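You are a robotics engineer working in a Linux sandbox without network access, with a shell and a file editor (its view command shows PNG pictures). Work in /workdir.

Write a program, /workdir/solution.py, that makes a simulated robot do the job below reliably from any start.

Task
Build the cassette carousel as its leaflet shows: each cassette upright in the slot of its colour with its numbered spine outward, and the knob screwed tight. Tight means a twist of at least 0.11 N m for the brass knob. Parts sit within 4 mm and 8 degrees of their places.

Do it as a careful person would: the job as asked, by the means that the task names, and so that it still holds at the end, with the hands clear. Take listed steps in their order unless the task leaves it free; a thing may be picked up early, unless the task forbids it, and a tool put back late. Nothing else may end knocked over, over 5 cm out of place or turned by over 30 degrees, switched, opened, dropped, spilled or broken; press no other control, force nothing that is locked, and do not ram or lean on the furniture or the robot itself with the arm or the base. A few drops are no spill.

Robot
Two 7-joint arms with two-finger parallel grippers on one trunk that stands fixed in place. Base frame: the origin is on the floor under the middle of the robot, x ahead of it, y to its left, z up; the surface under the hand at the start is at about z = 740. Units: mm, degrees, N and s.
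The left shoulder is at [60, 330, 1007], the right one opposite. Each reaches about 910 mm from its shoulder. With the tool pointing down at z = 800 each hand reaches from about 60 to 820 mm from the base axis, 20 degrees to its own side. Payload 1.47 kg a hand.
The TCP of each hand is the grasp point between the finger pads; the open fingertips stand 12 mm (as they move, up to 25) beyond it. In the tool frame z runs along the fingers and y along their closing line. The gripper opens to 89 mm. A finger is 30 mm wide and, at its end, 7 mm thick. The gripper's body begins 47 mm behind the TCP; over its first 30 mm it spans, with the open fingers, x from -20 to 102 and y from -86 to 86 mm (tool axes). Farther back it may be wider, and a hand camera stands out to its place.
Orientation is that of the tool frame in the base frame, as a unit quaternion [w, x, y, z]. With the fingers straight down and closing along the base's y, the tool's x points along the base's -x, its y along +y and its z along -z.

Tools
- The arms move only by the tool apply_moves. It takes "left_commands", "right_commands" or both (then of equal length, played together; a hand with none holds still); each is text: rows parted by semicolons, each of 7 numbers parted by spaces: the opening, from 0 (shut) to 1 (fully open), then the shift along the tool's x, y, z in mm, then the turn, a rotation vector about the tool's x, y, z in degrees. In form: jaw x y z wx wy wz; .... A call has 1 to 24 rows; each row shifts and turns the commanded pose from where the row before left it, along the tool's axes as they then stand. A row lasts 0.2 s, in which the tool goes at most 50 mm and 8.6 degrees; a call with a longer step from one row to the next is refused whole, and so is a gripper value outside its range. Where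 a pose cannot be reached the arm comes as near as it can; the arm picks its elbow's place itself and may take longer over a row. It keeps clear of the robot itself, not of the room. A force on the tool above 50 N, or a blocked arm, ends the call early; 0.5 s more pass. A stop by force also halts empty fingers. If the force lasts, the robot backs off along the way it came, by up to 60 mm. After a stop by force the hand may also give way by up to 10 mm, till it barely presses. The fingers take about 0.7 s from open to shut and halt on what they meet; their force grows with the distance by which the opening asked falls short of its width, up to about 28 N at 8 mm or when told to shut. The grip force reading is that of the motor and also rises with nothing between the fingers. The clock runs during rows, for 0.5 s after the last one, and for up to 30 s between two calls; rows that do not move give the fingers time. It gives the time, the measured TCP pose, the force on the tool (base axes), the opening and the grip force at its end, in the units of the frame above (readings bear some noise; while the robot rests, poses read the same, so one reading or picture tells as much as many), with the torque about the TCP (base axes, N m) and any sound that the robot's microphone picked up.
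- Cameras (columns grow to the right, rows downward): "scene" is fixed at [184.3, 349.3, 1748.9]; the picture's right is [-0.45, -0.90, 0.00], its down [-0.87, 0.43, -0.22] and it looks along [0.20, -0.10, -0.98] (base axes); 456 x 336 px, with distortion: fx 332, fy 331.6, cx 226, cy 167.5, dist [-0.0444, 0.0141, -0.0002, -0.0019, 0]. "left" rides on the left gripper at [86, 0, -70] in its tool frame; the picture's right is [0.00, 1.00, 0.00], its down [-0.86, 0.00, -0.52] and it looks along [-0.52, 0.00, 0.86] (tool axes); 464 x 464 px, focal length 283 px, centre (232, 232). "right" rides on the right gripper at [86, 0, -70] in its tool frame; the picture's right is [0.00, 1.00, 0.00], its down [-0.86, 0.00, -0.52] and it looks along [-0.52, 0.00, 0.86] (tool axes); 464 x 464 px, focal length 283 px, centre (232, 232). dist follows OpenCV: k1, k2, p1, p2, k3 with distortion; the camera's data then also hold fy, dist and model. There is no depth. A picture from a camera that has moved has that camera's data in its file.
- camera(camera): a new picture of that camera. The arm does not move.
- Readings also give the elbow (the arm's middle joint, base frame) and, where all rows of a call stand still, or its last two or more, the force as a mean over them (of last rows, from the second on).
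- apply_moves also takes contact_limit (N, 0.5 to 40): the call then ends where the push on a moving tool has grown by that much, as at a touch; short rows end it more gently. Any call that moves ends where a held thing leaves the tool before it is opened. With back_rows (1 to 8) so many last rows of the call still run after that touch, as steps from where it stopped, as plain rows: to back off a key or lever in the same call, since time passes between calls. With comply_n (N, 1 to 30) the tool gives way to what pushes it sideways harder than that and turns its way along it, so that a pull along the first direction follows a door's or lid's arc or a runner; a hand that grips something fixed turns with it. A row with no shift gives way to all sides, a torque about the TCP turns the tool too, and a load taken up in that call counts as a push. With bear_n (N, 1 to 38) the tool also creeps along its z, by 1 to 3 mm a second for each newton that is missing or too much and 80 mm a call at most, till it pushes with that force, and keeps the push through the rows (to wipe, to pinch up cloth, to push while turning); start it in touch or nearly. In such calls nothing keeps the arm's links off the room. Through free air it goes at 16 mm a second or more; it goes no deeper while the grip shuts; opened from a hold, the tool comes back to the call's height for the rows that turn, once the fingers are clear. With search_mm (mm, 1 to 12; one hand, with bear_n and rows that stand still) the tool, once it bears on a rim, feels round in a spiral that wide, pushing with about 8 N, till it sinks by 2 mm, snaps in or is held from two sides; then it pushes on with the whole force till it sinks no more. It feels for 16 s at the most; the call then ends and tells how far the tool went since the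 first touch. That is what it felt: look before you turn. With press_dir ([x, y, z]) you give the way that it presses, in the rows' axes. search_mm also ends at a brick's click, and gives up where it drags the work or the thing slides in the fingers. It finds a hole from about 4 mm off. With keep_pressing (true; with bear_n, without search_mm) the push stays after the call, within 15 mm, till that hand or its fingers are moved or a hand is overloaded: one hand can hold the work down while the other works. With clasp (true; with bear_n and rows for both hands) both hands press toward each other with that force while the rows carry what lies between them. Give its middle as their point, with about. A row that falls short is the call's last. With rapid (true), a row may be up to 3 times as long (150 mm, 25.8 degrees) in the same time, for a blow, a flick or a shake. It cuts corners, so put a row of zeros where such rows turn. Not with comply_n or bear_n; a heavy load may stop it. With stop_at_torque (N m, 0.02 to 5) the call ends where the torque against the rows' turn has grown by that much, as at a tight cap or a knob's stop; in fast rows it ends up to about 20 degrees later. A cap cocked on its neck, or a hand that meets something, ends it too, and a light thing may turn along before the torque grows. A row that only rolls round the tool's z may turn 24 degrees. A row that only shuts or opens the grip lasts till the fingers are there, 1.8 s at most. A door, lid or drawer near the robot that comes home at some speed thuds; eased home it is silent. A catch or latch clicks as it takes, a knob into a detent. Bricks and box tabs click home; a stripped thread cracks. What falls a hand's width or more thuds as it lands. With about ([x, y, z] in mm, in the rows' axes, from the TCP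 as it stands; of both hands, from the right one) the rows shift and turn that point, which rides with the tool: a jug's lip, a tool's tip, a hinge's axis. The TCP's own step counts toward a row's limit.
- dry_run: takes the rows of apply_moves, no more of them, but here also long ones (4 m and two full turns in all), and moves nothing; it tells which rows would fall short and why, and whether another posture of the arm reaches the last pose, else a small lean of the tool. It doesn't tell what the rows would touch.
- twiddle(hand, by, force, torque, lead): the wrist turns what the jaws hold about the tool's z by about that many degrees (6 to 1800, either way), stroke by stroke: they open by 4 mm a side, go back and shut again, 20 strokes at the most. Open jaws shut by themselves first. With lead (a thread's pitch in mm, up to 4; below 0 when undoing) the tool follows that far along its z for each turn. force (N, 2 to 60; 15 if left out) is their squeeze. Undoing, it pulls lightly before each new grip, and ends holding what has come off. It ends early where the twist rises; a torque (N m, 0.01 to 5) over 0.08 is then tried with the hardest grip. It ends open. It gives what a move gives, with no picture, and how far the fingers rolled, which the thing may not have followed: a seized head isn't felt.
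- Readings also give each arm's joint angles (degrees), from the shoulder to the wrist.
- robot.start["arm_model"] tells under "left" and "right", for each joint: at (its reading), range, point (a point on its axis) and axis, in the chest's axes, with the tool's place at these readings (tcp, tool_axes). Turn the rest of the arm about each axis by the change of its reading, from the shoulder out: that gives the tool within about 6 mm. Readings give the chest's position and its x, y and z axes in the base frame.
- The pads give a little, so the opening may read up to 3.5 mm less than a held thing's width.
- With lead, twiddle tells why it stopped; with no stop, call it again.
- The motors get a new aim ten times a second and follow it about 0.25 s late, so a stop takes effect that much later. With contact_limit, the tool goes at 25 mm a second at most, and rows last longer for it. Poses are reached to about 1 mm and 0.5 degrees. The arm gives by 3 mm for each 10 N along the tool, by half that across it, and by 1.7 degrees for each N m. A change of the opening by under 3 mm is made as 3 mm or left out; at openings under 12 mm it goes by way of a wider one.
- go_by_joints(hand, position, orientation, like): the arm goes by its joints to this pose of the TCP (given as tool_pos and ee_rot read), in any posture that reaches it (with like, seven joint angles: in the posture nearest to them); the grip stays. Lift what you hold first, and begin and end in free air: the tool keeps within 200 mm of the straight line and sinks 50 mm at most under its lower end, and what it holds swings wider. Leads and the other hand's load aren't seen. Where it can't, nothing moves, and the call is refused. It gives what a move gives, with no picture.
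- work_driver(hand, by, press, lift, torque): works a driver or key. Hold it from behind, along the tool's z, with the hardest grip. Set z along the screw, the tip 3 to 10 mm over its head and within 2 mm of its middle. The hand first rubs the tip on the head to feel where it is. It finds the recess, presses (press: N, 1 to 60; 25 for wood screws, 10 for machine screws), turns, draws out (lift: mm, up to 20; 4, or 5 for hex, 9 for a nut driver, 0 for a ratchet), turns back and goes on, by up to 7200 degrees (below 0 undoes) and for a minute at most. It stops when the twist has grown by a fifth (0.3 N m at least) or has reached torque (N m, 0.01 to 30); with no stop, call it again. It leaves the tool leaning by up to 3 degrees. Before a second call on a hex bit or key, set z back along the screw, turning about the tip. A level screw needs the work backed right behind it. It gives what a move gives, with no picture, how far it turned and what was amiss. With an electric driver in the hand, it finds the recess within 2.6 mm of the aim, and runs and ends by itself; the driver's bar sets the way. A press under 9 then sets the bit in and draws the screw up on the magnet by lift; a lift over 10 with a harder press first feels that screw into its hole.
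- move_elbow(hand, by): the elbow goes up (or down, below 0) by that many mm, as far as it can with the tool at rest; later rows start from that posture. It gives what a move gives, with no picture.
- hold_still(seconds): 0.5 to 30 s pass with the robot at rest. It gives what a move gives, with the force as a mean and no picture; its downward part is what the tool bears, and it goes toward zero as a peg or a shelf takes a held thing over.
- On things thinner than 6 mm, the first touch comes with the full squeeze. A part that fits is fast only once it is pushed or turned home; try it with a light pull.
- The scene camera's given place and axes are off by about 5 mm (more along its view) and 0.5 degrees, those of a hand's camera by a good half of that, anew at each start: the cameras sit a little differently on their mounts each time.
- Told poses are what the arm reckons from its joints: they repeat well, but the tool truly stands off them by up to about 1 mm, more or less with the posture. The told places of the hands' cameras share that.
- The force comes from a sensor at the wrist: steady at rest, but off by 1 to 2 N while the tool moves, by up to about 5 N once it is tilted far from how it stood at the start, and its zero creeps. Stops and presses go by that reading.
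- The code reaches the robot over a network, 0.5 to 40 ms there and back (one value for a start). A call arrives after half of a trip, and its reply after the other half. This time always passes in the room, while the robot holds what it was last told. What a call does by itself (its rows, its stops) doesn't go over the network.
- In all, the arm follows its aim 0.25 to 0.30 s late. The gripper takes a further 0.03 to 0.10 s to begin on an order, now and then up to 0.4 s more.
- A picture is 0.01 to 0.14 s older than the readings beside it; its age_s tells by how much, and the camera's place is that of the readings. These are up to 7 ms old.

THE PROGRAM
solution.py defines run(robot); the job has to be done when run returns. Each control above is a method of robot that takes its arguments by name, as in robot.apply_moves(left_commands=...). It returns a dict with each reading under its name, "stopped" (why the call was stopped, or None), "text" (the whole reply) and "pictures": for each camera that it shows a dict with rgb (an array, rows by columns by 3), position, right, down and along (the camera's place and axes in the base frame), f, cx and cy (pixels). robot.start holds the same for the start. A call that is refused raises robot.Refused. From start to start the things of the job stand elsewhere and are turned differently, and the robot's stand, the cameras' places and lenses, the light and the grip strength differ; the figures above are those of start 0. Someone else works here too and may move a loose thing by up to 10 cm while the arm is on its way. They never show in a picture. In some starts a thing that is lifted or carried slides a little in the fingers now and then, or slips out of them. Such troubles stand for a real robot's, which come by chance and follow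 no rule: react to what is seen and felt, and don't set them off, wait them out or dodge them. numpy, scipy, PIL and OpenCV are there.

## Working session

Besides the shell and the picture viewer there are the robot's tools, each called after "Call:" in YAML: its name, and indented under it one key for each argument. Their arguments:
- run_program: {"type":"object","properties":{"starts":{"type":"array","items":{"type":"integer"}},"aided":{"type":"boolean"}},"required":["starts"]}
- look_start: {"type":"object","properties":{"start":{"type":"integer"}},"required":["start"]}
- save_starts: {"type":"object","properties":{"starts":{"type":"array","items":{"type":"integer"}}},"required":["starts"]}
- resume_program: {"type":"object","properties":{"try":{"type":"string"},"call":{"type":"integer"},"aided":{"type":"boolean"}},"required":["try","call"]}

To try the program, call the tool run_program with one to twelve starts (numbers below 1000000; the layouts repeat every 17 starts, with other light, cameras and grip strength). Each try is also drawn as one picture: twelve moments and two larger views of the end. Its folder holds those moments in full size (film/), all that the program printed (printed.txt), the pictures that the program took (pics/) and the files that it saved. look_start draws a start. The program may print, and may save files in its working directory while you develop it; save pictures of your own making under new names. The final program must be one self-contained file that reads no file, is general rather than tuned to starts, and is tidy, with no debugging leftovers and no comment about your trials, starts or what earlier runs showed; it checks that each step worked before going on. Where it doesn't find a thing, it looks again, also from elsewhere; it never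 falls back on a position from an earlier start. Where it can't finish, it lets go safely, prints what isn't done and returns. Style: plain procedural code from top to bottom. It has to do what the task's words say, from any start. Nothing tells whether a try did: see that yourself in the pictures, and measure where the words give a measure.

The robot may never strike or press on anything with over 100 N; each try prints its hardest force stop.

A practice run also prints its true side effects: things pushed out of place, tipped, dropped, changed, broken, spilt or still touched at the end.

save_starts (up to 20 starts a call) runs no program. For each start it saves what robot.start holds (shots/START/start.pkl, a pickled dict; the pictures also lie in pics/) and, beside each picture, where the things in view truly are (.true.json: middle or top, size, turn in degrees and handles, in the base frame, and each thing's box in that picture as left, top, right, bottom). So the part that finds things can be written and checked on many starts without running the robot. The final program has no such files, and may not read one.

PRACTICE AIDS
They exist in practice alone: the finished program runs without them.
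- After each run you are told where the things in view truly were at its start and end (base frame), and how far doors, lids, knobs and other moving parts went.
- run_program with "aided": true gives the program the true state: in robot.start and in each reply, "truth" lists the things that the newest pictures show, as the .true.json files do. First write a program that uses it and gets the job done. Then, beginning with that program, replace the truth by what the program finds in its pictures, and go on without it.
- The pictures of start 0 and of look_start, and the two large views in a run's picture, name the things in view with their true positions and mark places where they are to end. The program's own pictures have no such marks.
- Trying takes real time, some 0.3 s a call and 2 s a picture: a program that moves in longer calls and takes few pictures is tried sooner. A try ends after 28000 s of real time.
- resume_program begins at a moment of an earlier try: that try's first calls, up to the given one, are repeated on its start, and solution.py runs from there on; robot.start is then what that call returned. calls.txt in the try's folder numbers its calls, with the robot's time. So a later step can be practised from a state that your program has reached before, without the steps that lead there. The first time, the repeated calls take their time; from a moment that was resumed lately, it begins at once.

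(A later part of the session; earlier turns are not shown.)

View /workdir/v/sc1.png

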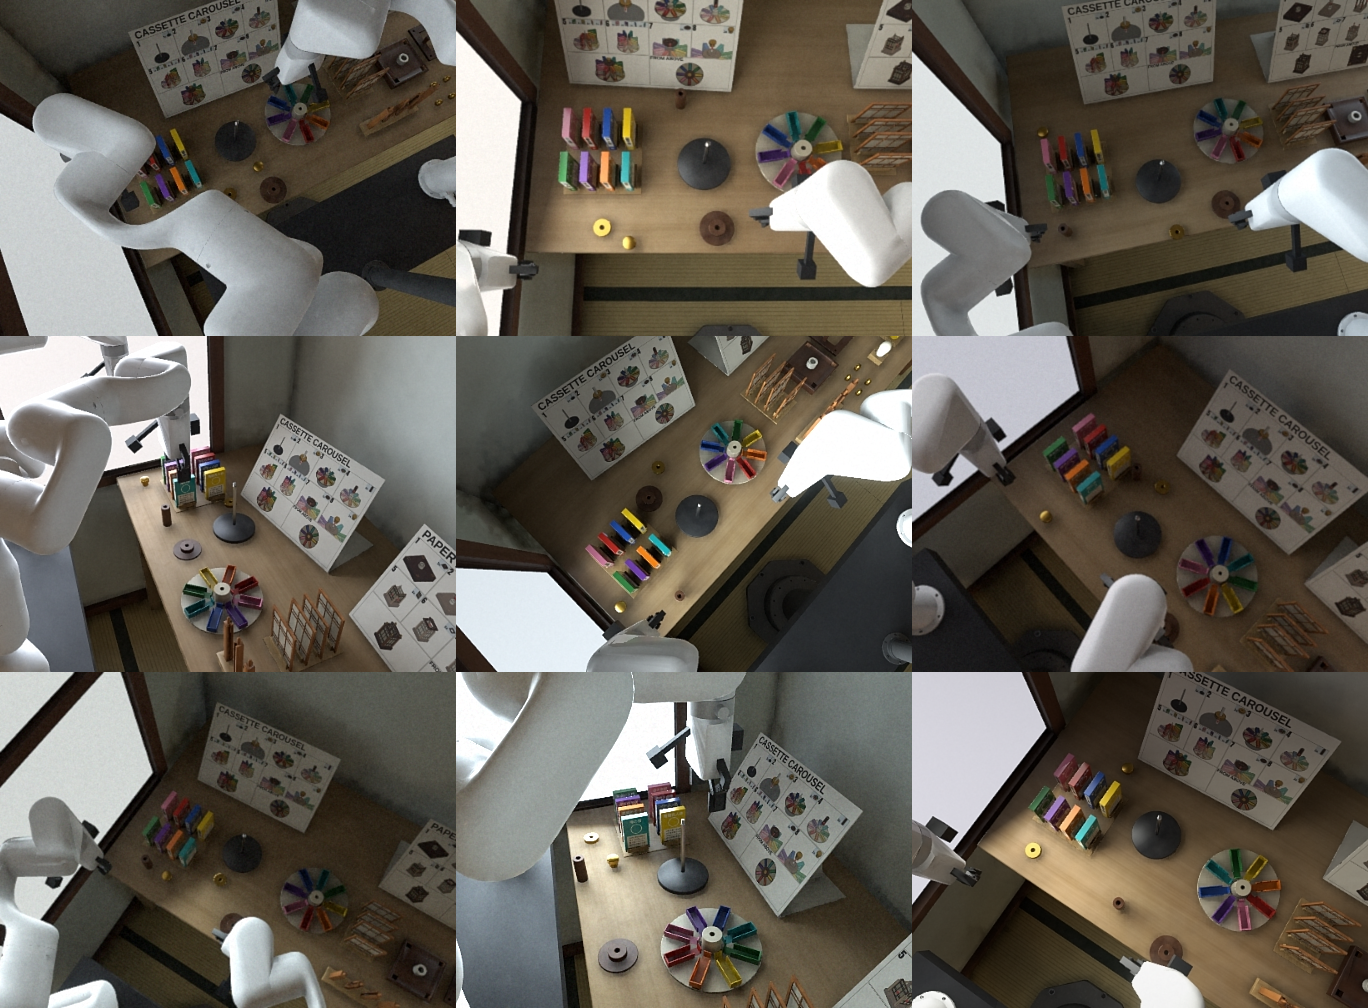

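View /workdir/v/sc2.png

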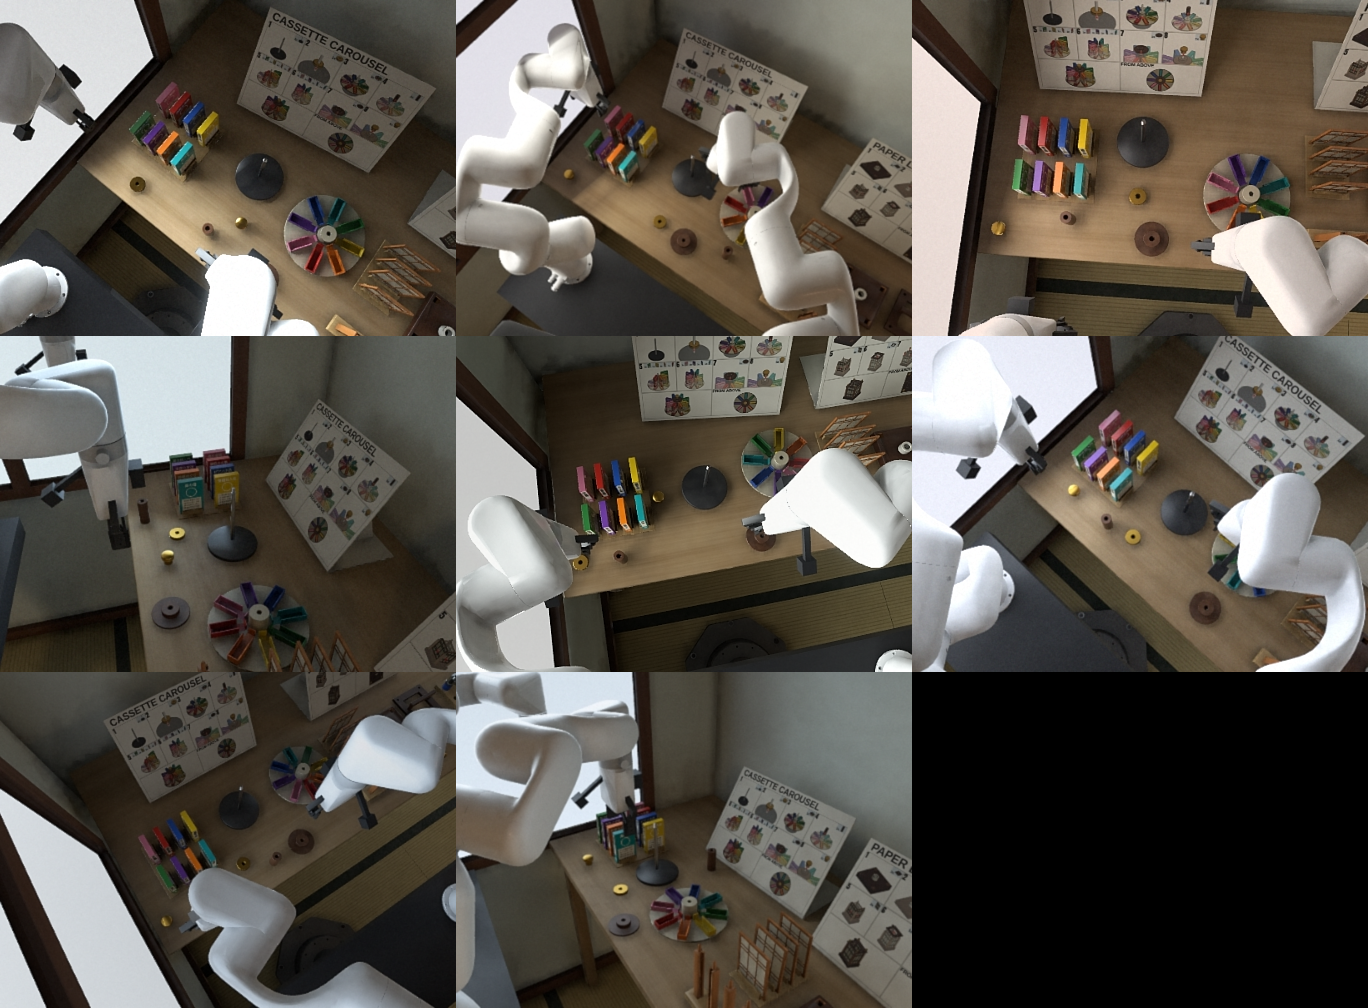

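```bash
cd /workdir; cat > base.py <<'E'
import numpy as np, cv2, pickle, time
from scipy.spatial.transform import Rotation as Rot
def quat2R(q): return Rot.from_quat([q[1],q[2],q[3],q[0]]).as_matrix()
def R2quat(R):
    q=Rot.from_matrix(R).as_quat(); return [float(q[3]),float(q[0]),float(q[1]),float(q[2])]
def rot(ax,deg): return Rot.from_rotvec(np.radians(deg)*np.array(ax,float)/np.linalg.norm(ax)).as_matrix()
DOWN=np.diag([-1.,1,-1])
def ori(yaw=0,pitch=0,roll=0):
    # pitch>0: fingers point away from the camera side (forward)
    return rot([0,0,1],yaw)@rot([0,1,0],-pitch)@rot([1,0,0],roll)@DOWN
class X:
    def __init__(s,robot):
        s.r=robot; s.last=robot.start; s.jaw={'left':1,'right':1}; s.shots=[]
    def pose(s,h): return np.array(s.last[h+'_tool_pos'],float),quat2R(s.last[h+'_ee_rot'])
    def rows(s,h,p,R,step=40,ang=8,jaw=None):
        p0,R0=s.pose(h)
        if R is None: R=R0
        p=np.array(p,float)
        rv=Rot.from_matrix(R0.T@R).as_rotvec()
        n=int(max(1,np.ceil(np.linalg.norm(p-p0)/step),np.ceil(np.degrees(np.linalg.norm(rv))/ang)))
        out=[];Rc=R0
        j=s.jaw[h] if jaw is None else jaw
        for k in range(n):
            d=Rc.T@(p-p0)/n
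            out.append([j,*d,*np.degrees(rv/n)])
            Rc=Rc@Rot.from_rotvec(rv/n).as_matrix()
        return out
    def send(s,h,rows,**k):
        t='; '.join(' '.join(f'{v:.4f}' for v in r) for r in rows)
        s.last=s.r.apply_moves(**{h+'_commands':t},**k); s.jaw[h]=rows[-1][0]
        return s.last
    def go(s,h,p,R=None,step=40,ang=8,jaw=None,**k):
        if R is None: R=s.pose(h)[1]
        rows=s.rows(h,p,R,step,ang,jaw)
        for i in range(0,len(rows),24):
            s.send(h,rows[i:i+24],**k)
            if s.last['stopped']: break
        q,Q=s.pose(h)
        print(h,'go',np.round(p,1),'err',np.round(q-p,1),round(np.degrees(Rot.from_matrix(Q.T@R).magnitude()),2),'F',s.last[h+'_wrist_force'],'gap',s.last[h+'_finger_gap'],'J',s.last[h+'_joint angles'],'t',s.last['time'],s.last['stopped'])
        return s.last
    def grip(s,h,j,n=1):
        s.send(h,[[j,0,0,0,0,0,0]]*n); print(h,'grip',j,s.last[h+'_finger_gap'],s.last[h+'_grasp_force'],s.last[h+'_wrist_force'],s.last['stopped'])
    def shot(s,c,tag=''):
        r=s.r.camera(camera=c); p=dict(r['pictures'][c]); p['tag']=tag; p['cam']=c
        p['read']={k:v for k,v in s.last.items() if k not in('pictures','text','truth','arm_model')}
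        p['truth']=r.get('truth'); s.shots.append(p); return p
    def save(s): pickle.dump(s.shots,open('shots.pkl','wb'))
    def lookat(s,h,tgt,dist,yaw,pitch,**k):
        R=ori(yaw,pitch); al=R@np.array([-.5162,0,.8565]); cam=np.array(tgt)-dist*al
        return s.go(h,cam-R@np.array([86,0,-70.]),R,**k)
def T(robot,name):
    t=robot.start['truth']
    if isinstance(t,dict): t=t['things']
    return [x for x in t if name in x['name']][0]
E
cat > e1.py <<'E'
def run(robot):
    x=X(robot)
    print(str(robot.start['truth'])[:600]); print([m for m in dir(robot) if not m.startswith('_')])
    c=np.array(T(robot,'leaflet')['centre'])
    r=x.go('right',[461,0,1050])
    print(r['text']); print(r.keys(), r['pictures'].keys())
    x.lookat('right',c,400,0,20); x.shot('right')
    for dy,dz in[(100,50),(0,50),(-100,50),(-100,-30),(0,-30),(100,-30)]:
        x.lookat('right',c+[dz*.6-20,dy,dz],215,0,20); x.shot('right')
    x.save()
E
cat base.py e1.py > solution.py
```

```text
(no output)
```

Call:
run_program:
  starts: [7]
  aided: true

```text
start 7: the program ran to its end; ended at 11 s after 15 calls; force stops 0; side effects: none; picture: runs/003_start7/film.png
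truly, at the start (base frame, mm): carousel foot middle [485.0, 109.0, 831.0], turned -112.0 degrees; brass bearing middle [280.0, 338.0, 745.0], turned -163.0 degrees; carousel platter middle [476.0, -118.0, 763.0], turned -84.0 degrees; red cassette case middle [502.0, 348.0, 798.0], turned -90.0 degrees; orange cassette case middle [398.0, 302.0, 798.0], turned -90.0 degrees; yellow cassette case middle [502.0, 256.0, 798.0], turned -90.0 degrees; green cassette case middle [398.0, 394.0, 798.0], turned -90.0 degrees; teal cassette case middle [398.0, 256.0, 798.0], turned -90.0 degrees; blue cassette case middle [502.0, 302.0, 798.0], turned -90.0 degrees; purple cassette case middle [398.0, 348.0, 798.0], turned -90.0 degrees; pink cassette case middle [502.0, 394.0, 798.0], turned -90.0 degrees; carousel column middle [237.0, 180.0, 776.0], turned -180.0 degrees; carousel crown middle [282.0, -79.0, 750.0], turned -36.0 degrees; brass knob middle [322.0, 208.0, 755.0], turned -115.0 degrees; carousel leaflet middle [740.0, 123.0, 873.0], turned -88.0 degrees; paper panel middle [503.0, -350.0, 811.0], turned -90.0 degrees
truly, at the end (base frame, mm): carousel foot middle [485.0, 109.0, 831.0], turned -112.0 degrees; brass bearing middle [280.0, 338.0, 745.0], turned -163.0 degrees; carousel platter middle [476.0, -118.0, 763.0], turned -84.0 degrees; red cassette case middle [502.0, 348.0, 798.0], turned -90.0 degrees; orange cassette case middle [398.0, 302.0, 798.0], turned -90.0 degrees; yellow cassette case middle [502.0, 256.0, 798.0], turned -90.0 degrees; green cassette case middle [398.0, 394.0, 798.0], turned -90.0 degrees; teal cassette case middle [398.0, 256.0, 798.0], turned -90.0 degrees; blue cassette case middle [502.0, 302.0, 798.0], turned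 -90.0 degrees; purple cassette case middle [398.0, 348.0, 798.0], turned -90.0 degrees; pink cassette case middle [502.0, 394.0, 798.0], turned -90.0 degrees; carousel column middle [237.0, 180.0, 776.0], turned -180.0 degrees; carousel crown middle [282.0, -79.0, 750.0], turned -36.0 degrees; brass knob middle [322.0, 208.0, 755.0], turned -115.0 degrees; carousel leaflet middle [740.0, 123.0, 873.0], turned -88.0 degrees
tte case', 'centre': [502.0, 348.0, 798.0], 'size': [17.0, 69.0, 109.0], 'yaw': -90.0, 'tilt': 0, 'foot_top_z': [744.0, 853.0]}, {'name': 'o
['Refused', 'start']
right go [ 461    0 1050] err [-0.4 -0.5 -0.2] 0.0 F [0.1, 0.0, 0.0] gap 88.8 J [22.2, 8.1, 18.8, 94.1, -2.7, 78.2, -138.6] t 0.9 None
time: 0.9
left_tool_pos: [358.9, 395.5, 1094.2]
left_ee_rot: [0.0, 0.0, 1.0, 0.0]
left_wrist_force: [0.0, 0.4, 0.1]
left_torque: [-0.06, -0.01, 0.0]
left_finger_gap: 88.8
left_grasp_force: 0.1
left_joint angles: [-61.9, -42.1, 31.9, 124.9, 20.8, 92.4, 143.9]
left_elbow: [7.1, 172.9, 1254.0]
right_tool_pos: [460.6, -0.5, 1049.8]
right_ee_rot: [0.001, 0.0, 1.0, 0.001]
right_wrist_force: [0.1, 0.0, 0.0]
right_torque: [-0.01, 0.01, 0.0]
right_finger_gap: 88.8
right_grasp_force: 0.0
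right_joint angles: [22.2, 8.1, 18.8, 94.1, -2.7, 78.2, -138.6]
right_elbow: [137.0, -280.1, 1289.8]
right joints allow a turn about the tool's z of: [310.0, -30.0]
chest position: [-0.2, 0.0, 1006.9]
chest axes: [[1.0, 0.0, 0.0], [0.0, 1.0, 0.0], [0.0, 0.0, 1.0]]
dict_keys(['stopped', 'text', 'time', 'left_tool_pos', 'left_ee_rot', 'left_wrist_force', 'left_torque', 'left_finger_gap', 'left_grasp_force', 'left_joint angles', 'left_elbow', 'right_tool_pos', 'right_ee_rot', 'right_wrist_force', 'right_torque', 'right_finger_gap', 'right_grasp_force', 'right_joint angles', 'right_elbow', "right joints allow a turn about the tool's z of", 'chest position', 'chest axes', 'truth', 'pictures']) dict_keys([])
right go [ 533.6  123.  1088. ] err [0.2 0.4 0.4] 0.27 F [0.2, -0.1, -0.2] gap 88.8 J [36.3, 27.8, 19.0, 65.9, -25.2, 76.3, -124.0] t 2.3 None
right go [ 687.5  223.  1021.7] err [-96.5 -62.3  41.4] 0.19 F [0.2, -0.2, 0.2] gap 88.8 J [44.5, 55.7, 15.1, 22.4, -28.1, 89.4, -131.2] t 4.2 None
right go [ 687.5  123.  1021.7] err [-86.5  32.4  35.9] 0.27 F [0.4, 0.0, 0.1] gap 88.8 J [47.6, 52.8, -3.6, 28.5, -11.2, 84.5, -134.6] t 6.0 None
right go [ 687.5   23.  1021.7] err [-0.4  0.3  0.7] 0.26 F [0.3, 0.2, 0.1] gap 88.8 J [33.7, 38.8, -2.2, 58.9, -9.8, 65.3, -145.2] t 7.5 None
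right go [639.5  23.  941.7] err [ 0.3 -1.1  0.6] 0.46 F [0.0, -0.3, 0.1] gap 88.8 J [36.2, 30.5, -2.4, 85.2, -13.7, 48.7, -138.2] t 8.7 None
right go [639.5 123.  941.7] err [0.9 0.2 0.2] 0.27 F [1.1, -0.4, 0.4] gap 88.8 J [42.1, 46.1, -0.8, 59.3, -14.6, 60.1, -132.6] t 9.9 None
right go [639.5 223.  941.7] err [ -0.4 -49.4  -0.9] 0.24 F [0.9, -0.3, 0.0] gap 88.8 J [45.4, 67.1, -1.3, 22.1, -12.9, 76.7, -133.6] t 10.9 None
```

```bash
cd /workdir; ls -R runs/003_start7 | head -50; cat runs/003_start7/calls.txt | cut -c1-200 | head; cat > mont.py <<'E'
import sys,pickle,numpy as np,cv2
def mont(ims,n):
    h=max(i.shape[0] for i in ims);w=max(i.shape[1] for i in ims)
    o=np.zeros((h*((len(ims)+n-1)//n),w*n,3),np.uint8)
    for k,i in enumerate(ims): o[k//n*h:k//n*h+i.shape[0],k%n*w:k%n*w+i.shape[1]]=i
    return o
if __name__=='__main__':
    S=pickle.load(open(sys.argv[1]+'/shots.pkl','rb'))
    idx=eval(sys.argv[2]); n=int(sys.argv[3]); z=float(sys.argv[4]); flip=len(sys.argv)>5
    ims=[cv2.resize(S[i]['rgb'][::-1,::-1] if flip else S[i]['rgb'],None,fx=z,fy=z,interpolation=cv2.INTER_CUBIC) for i in idx]
    cv2.imwrite('v/m.png',mont(ims,n)[:,:,::-1])
E
python3 mont.py runs/003_start7 "[0,3,4,6]" 2 1.7 f
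```

```text
runs/003_start7:
calls.txt
film
film.png
pics
printed.txt
shots.pkl
solution.py

runs/003_start7/film:
00_0s.png
01_0s.png
02_0s.png
03_6s.png
04_6s.png
05_6s.png
06_6s.png
07_6s.png
08_6s.png
09_11s.png
10_11s.png
11_11s.png

runs/003_start7/pics:
000_left.json
000_left.png
000_right.json
000_right.png
000_scene.json
000_scene.png
003_right.json
003_right.png
005_right.json
005_right.png
008_right.json
008_right.png
010_right.json
010_right.png
012_right.json
012_right.png
014_right.json
014_right.png
016_right.json
016_right.png
1 0.9 s apply_moves
2 2.3 s apply_moves
3 2.3 s camera
4 4.2 s apply_moves
5 4.2 s camera
6 6.0 s apply_moves
7 6.0 s camera
8 7.5 s apply_moves
9 7.6 s camera
10 8.7 s apply_moves
```

View /workdir/v/m.png

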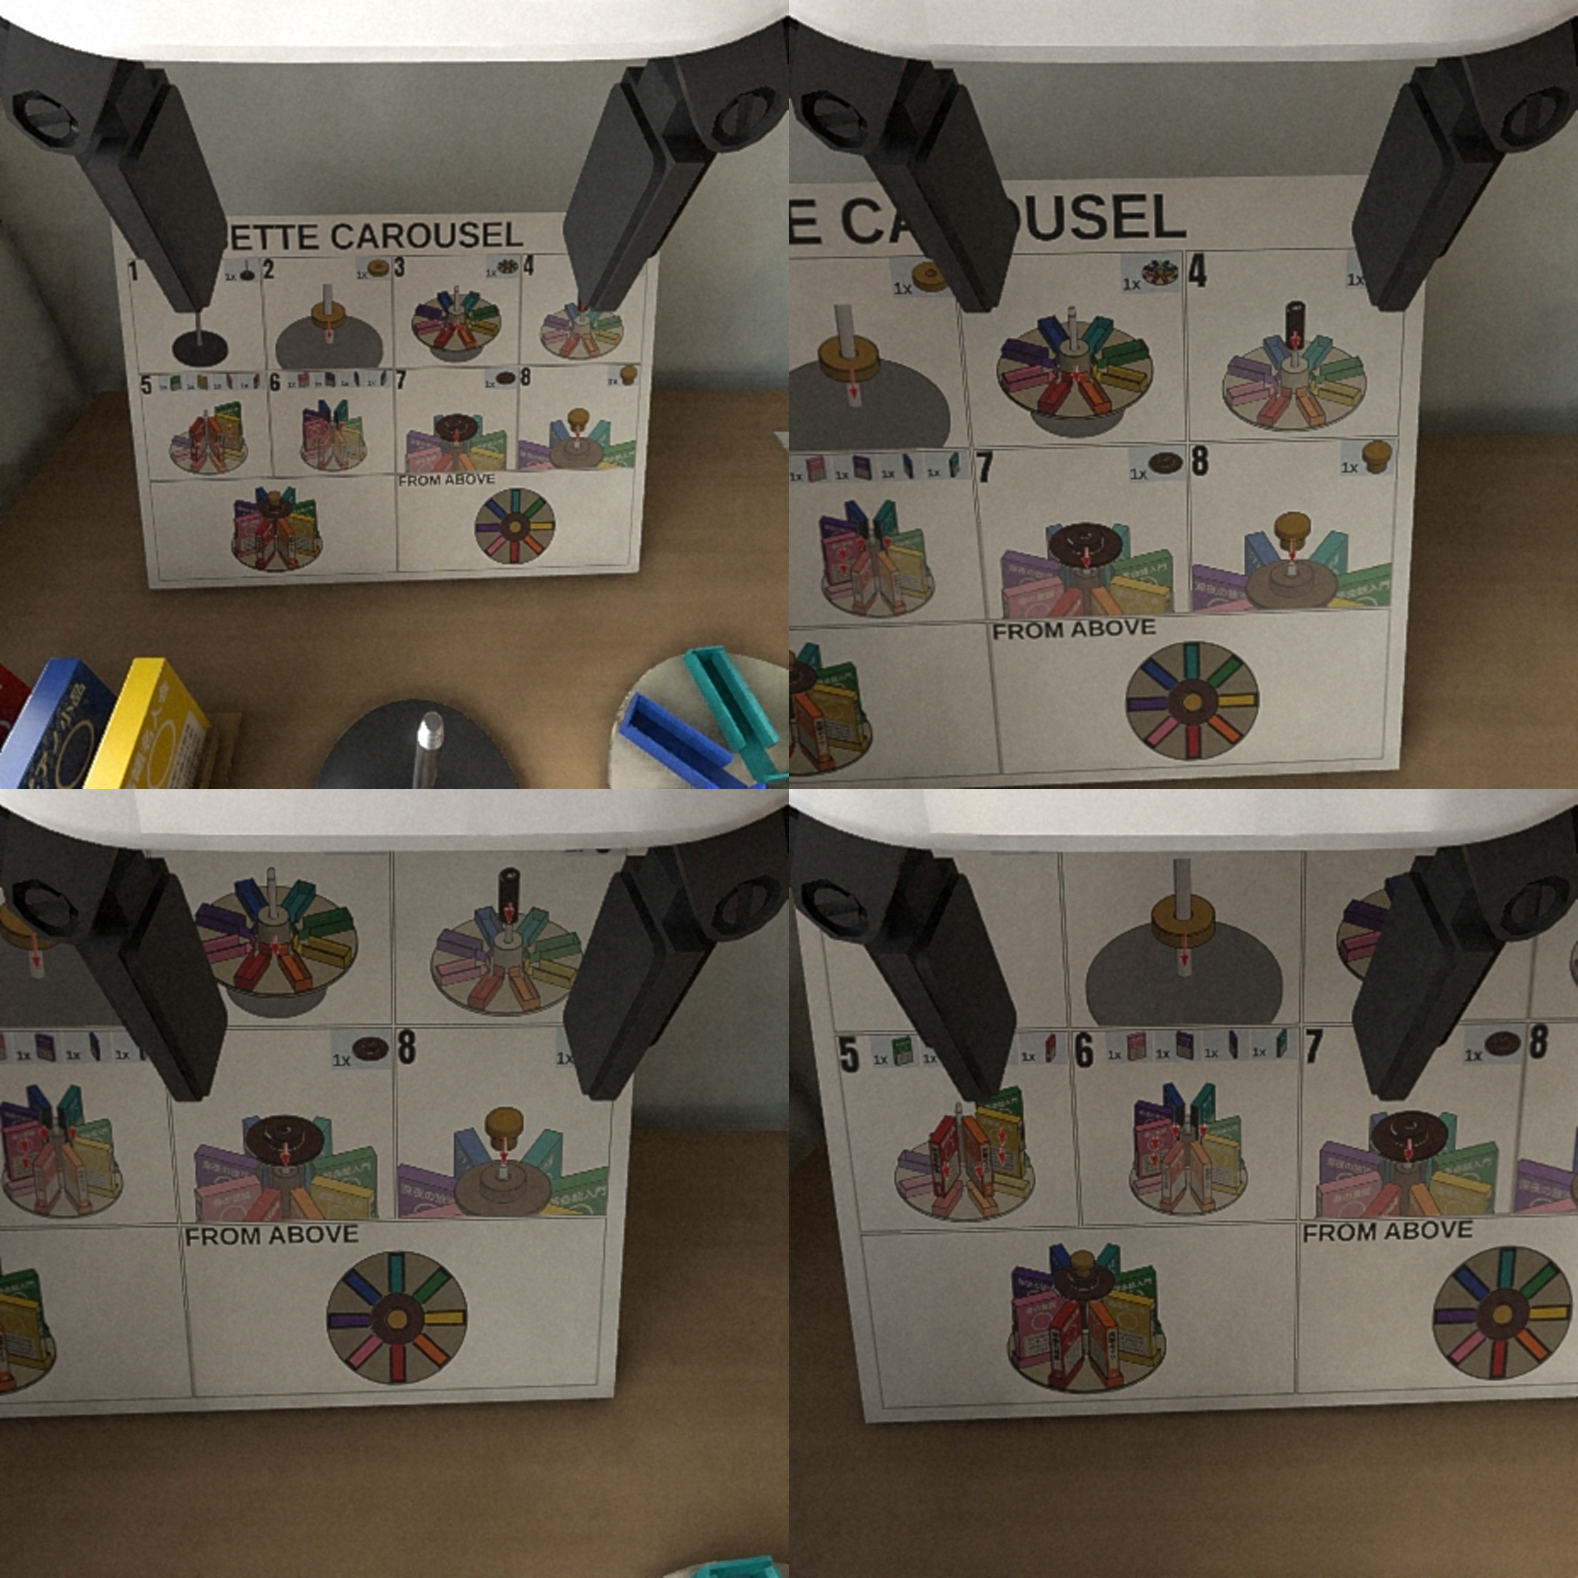

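```bash
cd /workdir; cat > e2.py <<'E'
def run(robot):
    x=X(robot)
    C=lambda n: np.array(T(robot,n)['centre'])
    c=C('platter')
    x.lookat('right',c,260,0,-31); x.shot('right','platter top')
    x.lookat('right',c+[0,0,20],190,0,-25); x.shot('right','platter top close')
    x.lookat('right',c+[-20,0,20],210,0,15); x.shot('right','platter obl')
    x.go('right',[400,-100,1000],ori(0,0))
    c=C('crown')
    x.lookat('right',c,160,0,-25); x.shot('right','crown top')
    x.lookat('right',c+[0,0,10],170,0,25); x.shot('right','crown side')
    x.go('right',[380,-100,1020],ori(0,0))
    x.go('right',[400,-200,1020],ori(0,0))
    c=C('bearing')
    x.lookat('left',c+[0,0,0],260,0,-31); x.shot('left','bearing top')
    x.go('left',[330,200,1000],ori(0,0))
    c=C('column')
    x.lookat('left',c+[0,0,30],170,0,-25); x.shot('left','column top')
    x.go('left',[330,200,1000],ori(0,0))
    c=C('foot')
    x.go('left',[400,109,1050],ori(0,0))
    x.lookat('left',c+[0,0,91],170,0,-10); x.shot('left','spindle top')
    x.go('left',[400,109,1050],ori(0,0))
    x.go('left',[400,109,960],ori(0,30))
    x.shot('left','spindle side')
    x.go('left',[420,109,910],ori(0,40))
    x.shot('left','spindle side')
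    x.go('left',[420,109,850],ori(0,30))
    x.shot('left','spindle side')
    x.go('left',[350,109,950],ori(0,30))
    x.go('left',[300,325,950],ori(0,10))
    x.shot('left','rack')
    x.go('left',[300,325,860],ori(0,20))
    x.shot('left','rack')
    x.go('left',[300,325,1000],ori(0,0))
    x.go('left',[450,325,1000],ori(0,0))
    x.shot('left','rack')
    x.go('left',[470,325,1000],ori(0,-30))
    x.shot('left','rack')
    x.save()
E
cat base.py e2.py > solution.py
```

```text
(no output)
```

Call:
run_program:
  starts: [7]
  aided: true

```text
start 7: the program ran to its end; ended at 38 s after 39 calls; force stops 0; side effects: none; picture: runs/004_start7/film.png
truly, at the start (base frame, mm): carousel foot middle [485.0, 109.0, 831.0], turned -112.0 degrees; brass bearing middle [280.0, 338.0, 745.0], turned -163.0 degrees; carousel platter middle [476.0, -118.0, 763.0], turned -84.0 degrees; red cassette case middle [502.0, 348.0, 798.0], turned -90.0 degrees; orange cassette case middle [398.0, 302.0, 798.0], turned -90.0 degrees; yellow cassette case middle [502.0, 256.0, 798.0], turned -90.0 degrees; green cassette case middle [398.0, 394.0, 798.0], turned -90.0 degrees; teal cassette case middle [398.0, 256.0, 798.0], turned -90.0 degrees; blue cassette case middle [502.0, 302.0, 798.0], turned -90.0 degrees; purple cassette case middle [398.0, 348.0, 798.0], turned -90.0 degrees; pink cassette case middle [502.0, 394.0, 798.0], turned -90.0 degrees; carousel column middle [237.0, 180.0, 776.0], turned -180.0 degrees; carousel crown middle [282.0, -79.0, 750.0], turned -36.0 degrees; brass knob middle [322.0, 208.0, 755.0], turned -115.0 degrees; carousel leaflet middle [740.0, 123.0, 873.0], turned -88.0 degrees; paper panel middle [503.0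, -350.0, 811.0], turned -90.0 degrees
truly, at the end (base frame, mm): carousel foot middle [485.0, 109.0, 831.0], turned -112.0 degrees; brass bearing middle [280.0, 338.0, 745.0], turned -163.0 degrees; carousel platter middle [476.0, -118.0, 763.0], turned -84.0 degrees; red cassette case middle [502.0, 348.0, 798.0], turned -90.0 degrees; orange cassette case middle [398.0, 302.0, 798.0], turned -90.0 degrees; yellow cassette case middle [502.0, 256.0, 798.0], turned -90.0 degrees; green cassette case middle [398.0, 394.0, 798.0], turned -90.0 degrees; teal cassette case middle [398.0, 256.0, 798.0], turned -90.0 degrees; blue cassette case middle [502.0, 302.0, 798.0], turned -90.0 degrees; purple cassette case middle [398.0, 348.0, 798.0], turned -90.0 degrees; pink cassette case middle [502.0, 394.0, 798.0], turned -90.0 degrees; carousel column middle [237.0, 180.0, 776.0], turned -180.0 degrees; carousel crown middle [282.0, -79.0, 750.0], turned -36.0 degrees; brass knob middle [322.0, 208.0, 755.0], turned -115.0 degrees; lantern post middle [305.0, -317.0, 828.0], turned -90.0 degrees; paper panel middle [423.0, -350.0, 811.0], turned -90.0 degrees
o [ 380 -100 1020] err [ 1.2 -0.7  0.2] 0.11 F [0.2, -0.2, -0.1] gap 88.8 J [26.9, -16.2, 7.7, 124.7, 2.2, 71.4, -146.6] t 14.5 None
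right go [ 400 -200 1020] err [-1.3  0.4  0.1] 0.26 F [0.4, 0.0, 0.2] gap 88.8 J [19.9, -22.3, 1.0, 130.1, 0.4, 72.2, -159.1] t 15.7 None
left go [317.3 338.  900.7] err [-0.2 -0.2 -0.2] 0.27 F [0.4, 0.5, -0.1] gap 88.8 J [-70.0, -23.3, 65.0, 137.5, 14.5, 85.0, 161.6] t 17.4 None
left go [ 330  200 1000] err [-0.4 -0.1  0.3] 0.5 F [0.1, 0.5, -0.2] gap 88.8 J [-40.5, -58.8, 46.0, 139.9, 37.7, 88.7, 167.0] t 19.0 None
left go [267.4 180.  875.3] err [ 0.1 -1.   0.2] 0.37 F [0.1, 0.3, 0.1] gap 88.8 J [-50.2, -48.5, 69.3, 144.3, 43.8, 92.0, 167.2] t 20.5 None
left go [ 330  200 1000] err [0.2 0.3 0.3] 0.2 F [0.4, 0.8, -0.1] gap 88.8 J [-44.0, -60.9, 47.1, 139.3, 39.7, 91.2, 164.6] t 22.0 None
left go [ 400  109 1050] err [-0.1 -0.7 -0.6] 0.43 F [0.0, 0.0, -0.2] gap 88.8 J [-61.7, -56.4, 60.2, 113.7, 46.8, 99.2, 171.9] t 23.4 None
left go [496.4 109.  996.8] err [-0.  -0.9  0.7] 0.34 F [0.5, 0.0, 0.0] gap 88.8 J [-91.5, -48.4, 86.4, 94.5, 47.3, 99.7, 172.5] t 24.5 None
left go [ 400  109 1050] err [-0.6  0.5 -0.2] 0.78 F [-0.4, 0.5, -0.4] gap 88.8 J [-59.7, -55.4, 59.6, 115.1, 46.2, 97.2, 172.4] t 25.7 None
left go [400 109 960] err [-0.2  1.3 -1.1] 0.7 F [0.0, 0.0, 0.1] gap 88.8 J [-36.0, -74.6, 66.2, 147.4, 65.2, 59.9, 173.0] t 27.4 None
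left go [420 109 910] err [ 0.5 -1.1  0.9] 0.43 F [-0.3, 0.0, -0.6] gap 88.8 J [-33.3, -69.4, 82.0, 152.9, 79.5, 35.4, 170.4] t 28.4 None
left go [420 109 850] err [ 0.2 -0.3 -0.5] 0.45 F [0.2, 0.1, -0.2] gap 88.8 J [-42.0, -62.8, 89.5, 149.7, 82.8, 37.4, 166.2] t 29.3 None
left go [350 109 950] err [ 26.9   0.2 -38.1] 0.27 F [-0.2, 0.0, -0.5] gap 88.8 J [-28.7, -74.3, 73.1, 154.1, 70.6, 53.2, 175.5] t 30.5 None
left go [300 325 950] err [-0.4  0.1 -0.6] 0.42 F [-0.2, -0.1, -0.4] gap 88.8 J [-37.8, -70.2, 31.0, 163.9, 34.5, 75.5, 149.1] t 32.3 None
left go [300 325 860] err [ 0.9  0.4 39.1] 4.5 F [-0.2, 0.4, -0.4] gap 88.8 J [-31.1, -75.0, 37.0, 175.0, 44.0, 65.3, 149.8] t 33.3 None
left go [ 300  325 1000] err [-1.3  0.4 -0.3] 0.28 F [-0.2, 0.3, -0.2] gap 88.8 J [-43.7, -59.6, 30.1, 149.2, 25.9, 86.8, 151.1] t 34.5 None
left go [ 450  325 1000] err [ 0.4 -0.7 -0.6] 0.2 F [-0.1, 0.4, -0.7] gap 88.8 J [-60.0, -28.6, 51.5, 127.4, 23.2, 72.7, 160.6] t 36.0 None
left go [ 470  325 1000] err [0.2 0.1 0.7] 0.16 F [-0.3, 0.4, 0.2] gap 88.8 J [-124.9, -27.7, 111.5, 93.2, 17.4, 106.2, 162.6] t 37.5 None
```

```bash
cd /workdir; python3 mont.py runs/004_start7 "[0,1,2,3,4,5,6,7,8]" 3 1.1 f; cp v/m.png v/m1.png;  python3 mont.py runs/004_start7 "[9,10,11,12,13,14]" 3 1.1 f
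```

```text
(no output)
```

View /workdir/v/m1.png

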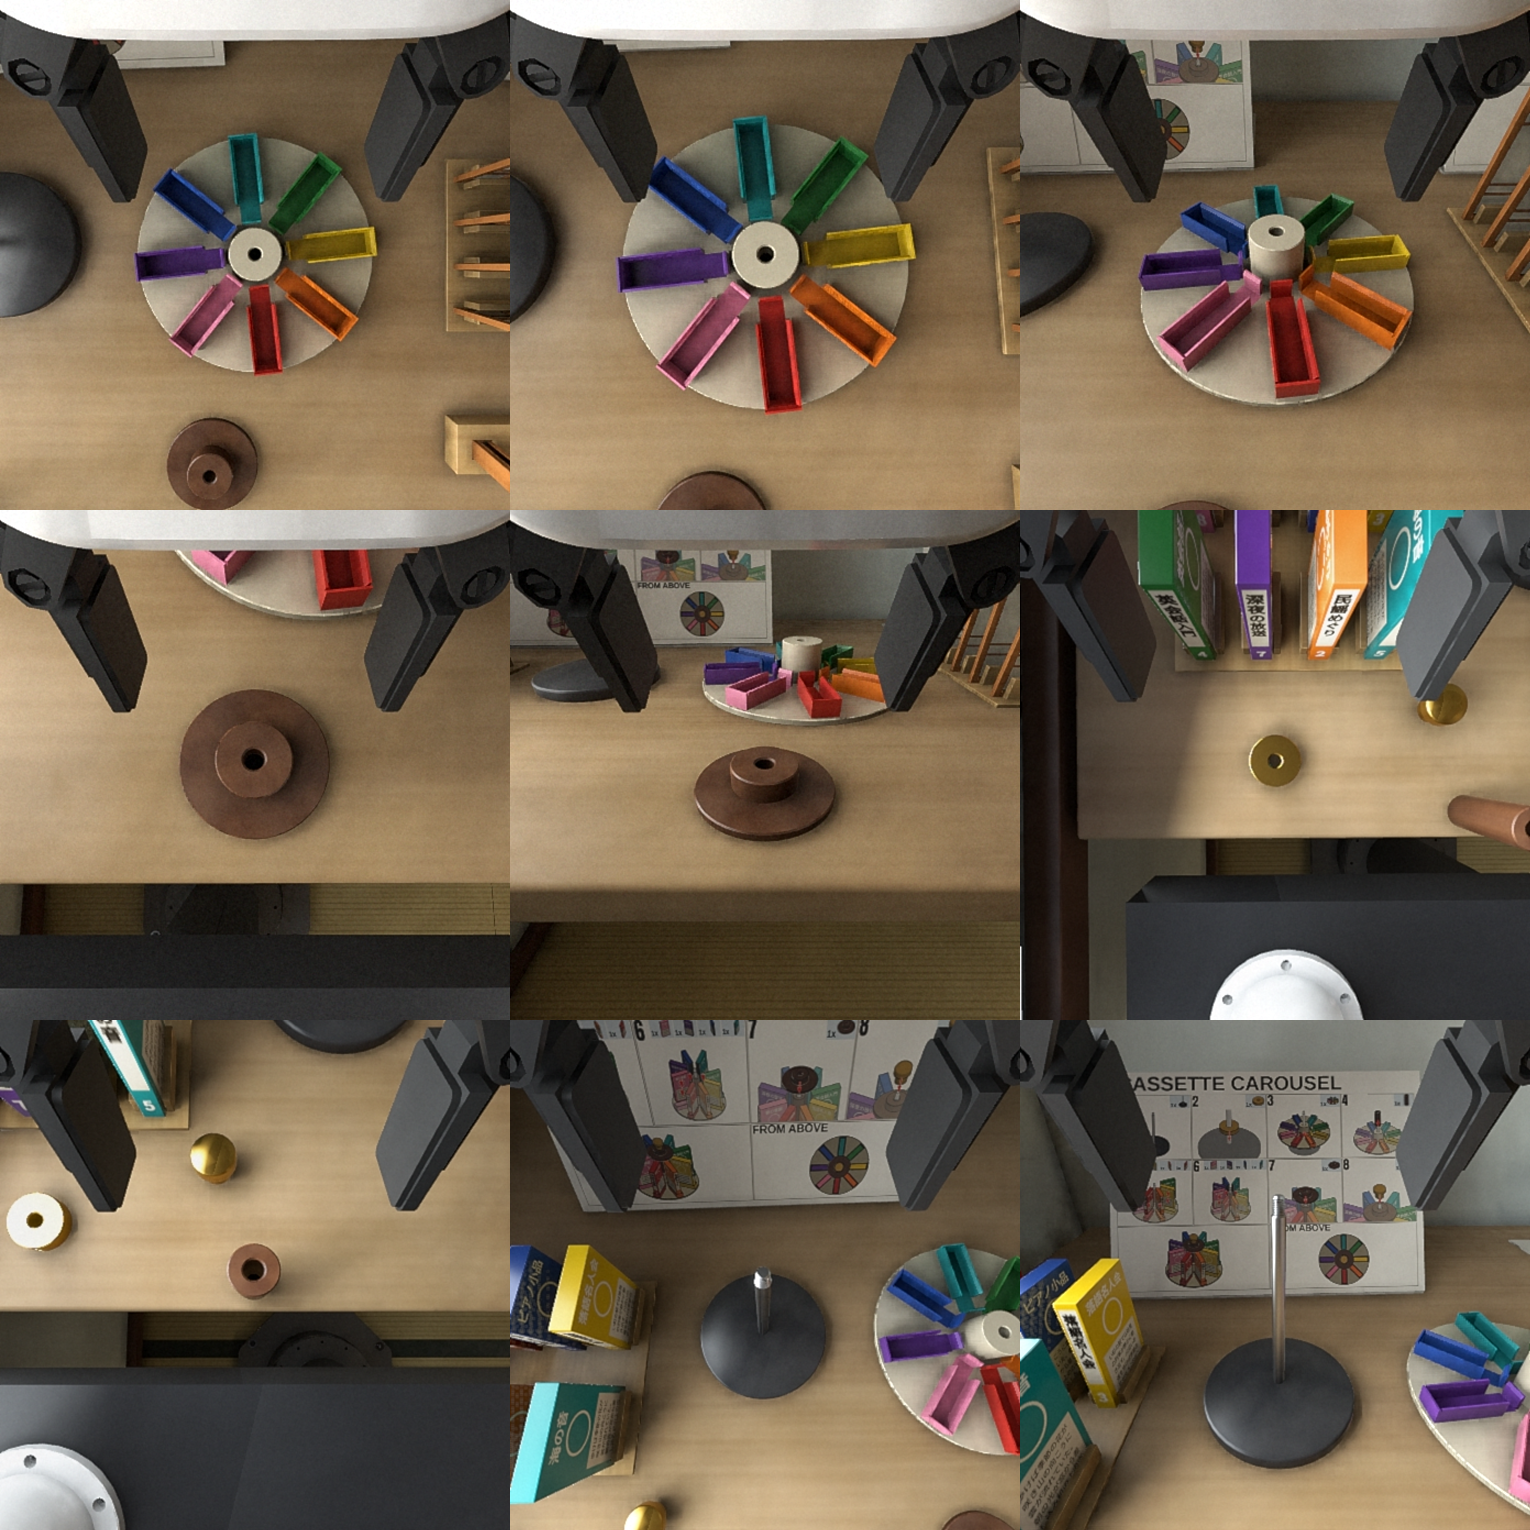

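View /workdir/v/m.png

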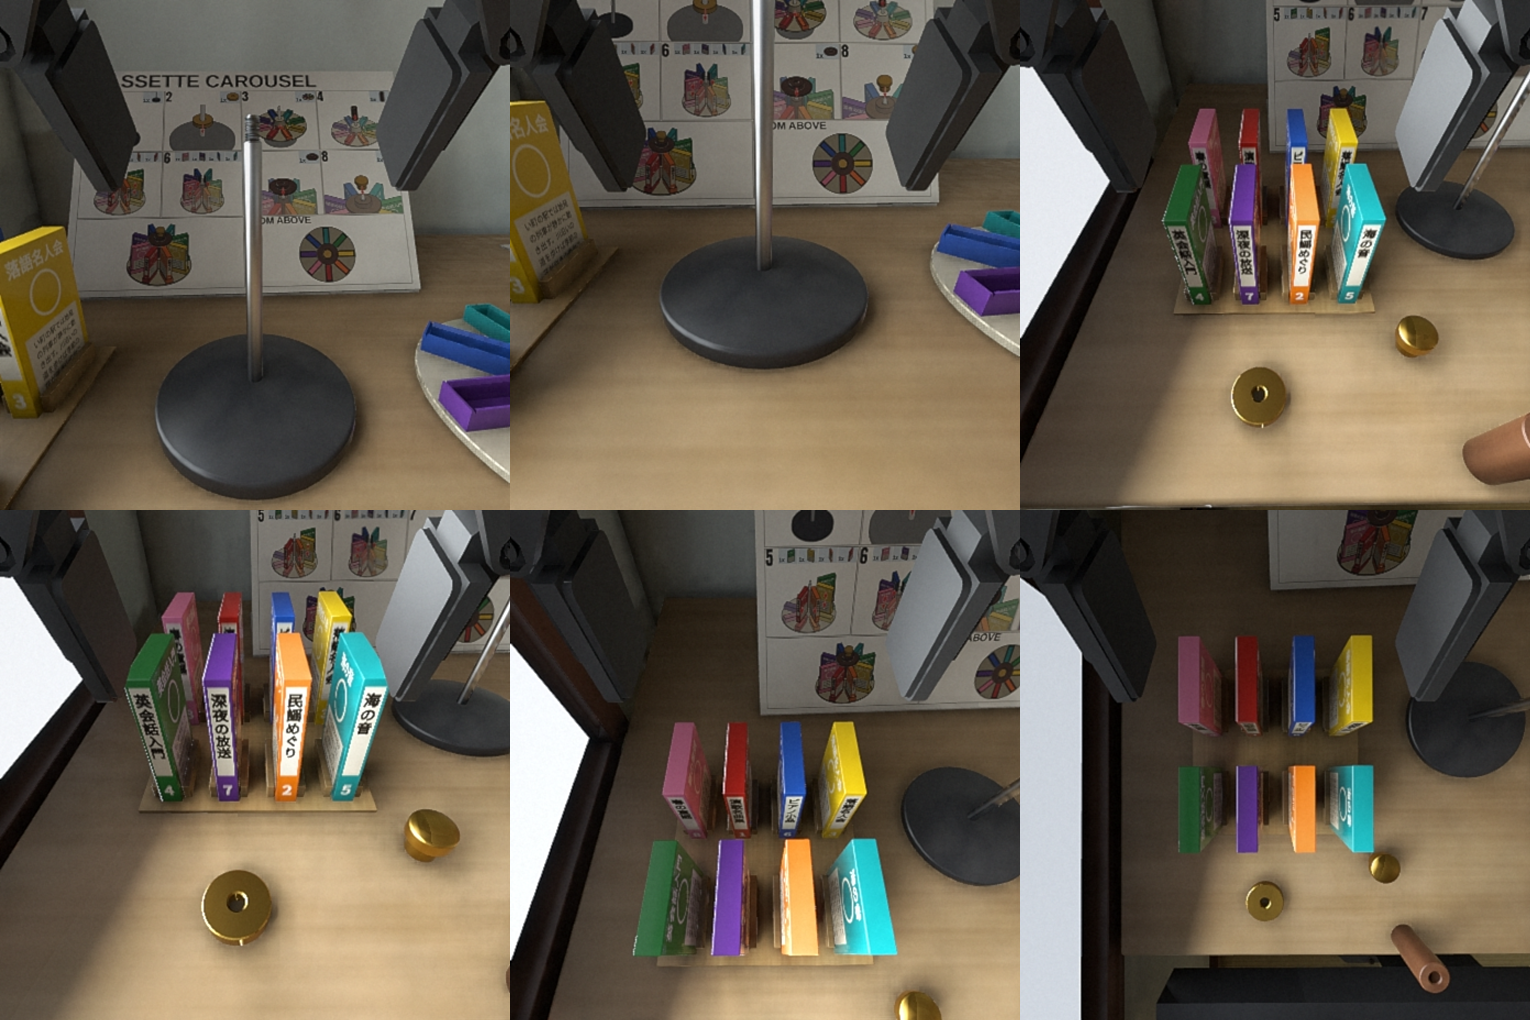

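```bash
cd /workdir; cat > e3.py <<'E'
def run(robot):
    x=X(robot)
    x.go('right',[450,-130,1050],ori(0,0))
    x.go('left',[450,330,1100],ori(-60,20))
    x.lookat('left',[440,-130,1130],330,-90,55); x.shot('left','xz open')
    x.grip('right',.45); x.shot('left','xz .45')
    x.go('right',[450,-130,1050],ori(90,0)); x.shot('left','yz .45')
    x.grip('right',1); x.shot('left','yz open')
    x.grip('right',.18); x.shot('left','yz .18')
    x.grip('right',0); x.shot('left','yz 0')
    x.go('right',[450,-200,1100],ori(60,20))
    x.go('left',[450,330,1100],ori(-40,10))
    x.go('left',[450,130,1080],ori(0,0))
    x.grip('left',.45)
    x.lookat('right',[440,130,1160],330,90,55); x.shot('right','xz .45')
    x.go('left',[450,130,1080],ori(-90,0)); x.shot('right','yz .45')
    x.grip('left',1); x.shot('right','yz open')
    x.save()
E
cat base.py e3.py > solution.py
```

```text
(no output)
```

Call:
run_program:
  starts: [8]

```text
start 8: the program ran to its end; ended at 27 s after 24 calls; force stops 0; side effects: none; picture: runs/005_start8/film.png
truly, at the start (base frame, mm): carousel foot middle [749.0, 114.0, 831.0], turned 159.0 degrees; brass bearing middle [537.0, 365.0, 745.0], turned 67.0 degrees; carousel platter middle [743.0, -144.0, 763.0], turned -7.0 degrees; red cassette case middle [752.0, 348.0, 798.0], turned -90.0 degrees; orange cassette case middle [648.0, 302.0, 798.0], turned -90.0 degrees; yellow cassette case middle [752.0, 256.0, 798.0], turned -90.0 degrees; green cassette case middle [648.0, 394.0, 798.0], turned -90.0 degrees; teal cassette case middle [648.0, 256.0, 798.0], turned -90.0 degrees; blue cassette case middle [752.0, 302.0, 798.0], turned -90.0 degrees; purple cassette case middle [648.0, 348.0, 798.0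], turned -90.0 degrees; pink cassette case middle [752.0, 394.0, 798.0], turned -90.0 degrees; carousel column middle [542.0, 95.0, 776.0], turned -65.0 degrees; carousel crown middle [506.0, -69.0, 750.0], turned -141.0 degrees; brass knob middle [862.0, 278.0, 755.0], turned 71.0 degrees; lantern post middle [555.0, -317.0, 828.0], turned -90.0 degrees; lantern post middle [555.0, -369.0, 828.0], turned 90.0 degrees
truly, at the end (base frame, mm): carousel foot middle [749.0, 114.0, 831.0], turned 159.0 degrees; brass bearing middle [537.0, 365.0, 745.0], turned 67.0 degrees; carousel platter middle [743.0, -144.0, 763.0], turned -7.0 degrees; red cassette case middle [752.0, 348.0, 798.0], turned -90.0 degrees; orange cassette case middle [648.0, 302.0, 798.0], turned -90.0 degrees; yellow cassette case middle [752.0, 256.0, 798.0], turned -90.0 degrees; green cassette case middle [648.0, 394.0, 798.0], turned -90.0 degrees; teal cassette case middle [648.0, 256.0, 798.0], turned -90.0 degrees; blue cassette case middle [752.0, 302.0, 798.0], turned -90.0 degrees; purple cassette case middle [648.0, 348.0, 798.0], turned -90.0 degrees; pink cassette case middle [752.0, 394.0, 798.0], turned -90.0 degrees; carousel column middle [542.0, 95.0, 776.0], turned -65.0 degrees; carousel crown middle [506.0, -69.0, 750.0], turned -141.0 degrees; brass knob middle [862.0, 278.0, 755.0], turned 71.0 degrees; lantern post middle [555.0, -317.0, 828.0], turned -90.0 degrees
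right go [ 450 -130 1050] err [-0.6 -0.8 -0.3] 0.16 F [-0.1, -0.1, -0.4] gap 88.8 J [24.8, -8.2, 2.1, 112.3, 0.4, 75.9, -153.4] t 1.0 None
left go [ 450  330 1100] err [ 0.   0.2 -0.1] 0.15 F [0.1, 0.1, -0.6] gap 88.8 J [-33.0, -24.9, 17.1, 121.0, 27.1, 79.5, 98.6] t 3.2 None
left go [ 440.    92.6 1182.9] err [-0.9 -0.9  0.1] 0.36 F [-0.3, 0.7, -0.9] gap 88.8 J [-15.0, -19.7, 17.5, 116.4, 60.9, 85.1, 84.2] t 5.2 None
right grip 0.45 40.5 0.1 [0.2, -0.2, 0.2] None
right go [ 450 -130 1050] err [-0.3 -0.3 -0.8] 8.76 F [-0.1, -0.1, 0.1] gap 40.5 J [168.6, -101.2, -29.3, 103.3, -88.9, 151.3, -175.3] t 9.7 None
right grip 1 88.8 0.1 [-0.1, -0.1, 0.2] None
right grip 0.18 15.9 0.0 [0.1, 0.1, 0.1] None
right grip 0 0.0 23.1 [-0.1, -0.1, 0.3] None
right go [ 450 -200 1100] err [-0.5  0.2  0. ] 0.22 F [-0.3, 0.3, 0.5] gap 0.0 J [145.9, -102.0, -26.5, 115.7, -79.3, 133.3, -162.1] t 14.7 None
left go [ 450  330 1100] err [ 0.5 -0.2  0. ] 0.44 F [-0.1, -0.5, 0.1] gap 88.8 J [-37.2, -26.0, 25.3, 119.1, 19.7, 79.1, 123.5] t 17.0 None
left go [ 450  130 1080] err [-1.   0.9 -0.3] 0.43 F [0.1, -0.2, -0.2] gap 88.8 J [-67.2, -42.1, 66.1, 104.4, 37.6, 94.6, 175.3] t 19.5 None
left grip 0.45 40.5 0.1 [0.0, -0.3, 0.1] None
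right go [ 440.   -92.6 1212.9] err [  1.4 -26.3 -26.7] 11.24 F [-0.2, -0.3, 1.1] gap 0.0 J [175.4, -110.1, -1.4, 111.5, -90.0, 132.0, -175.2] t 23.2 None
left go [ 450  130 1080] err [0.7 0.1 0.1] 0.2 F [-0.3, -0.2, -0.7] gap 40.5 J [-52.1, -23.8, 65.0, 105.8, 21.4, 85.3, 98.7] t 26.2 None
left grip 1 88.5 0.0 [-0.2, -0.3, -0.1] None
```

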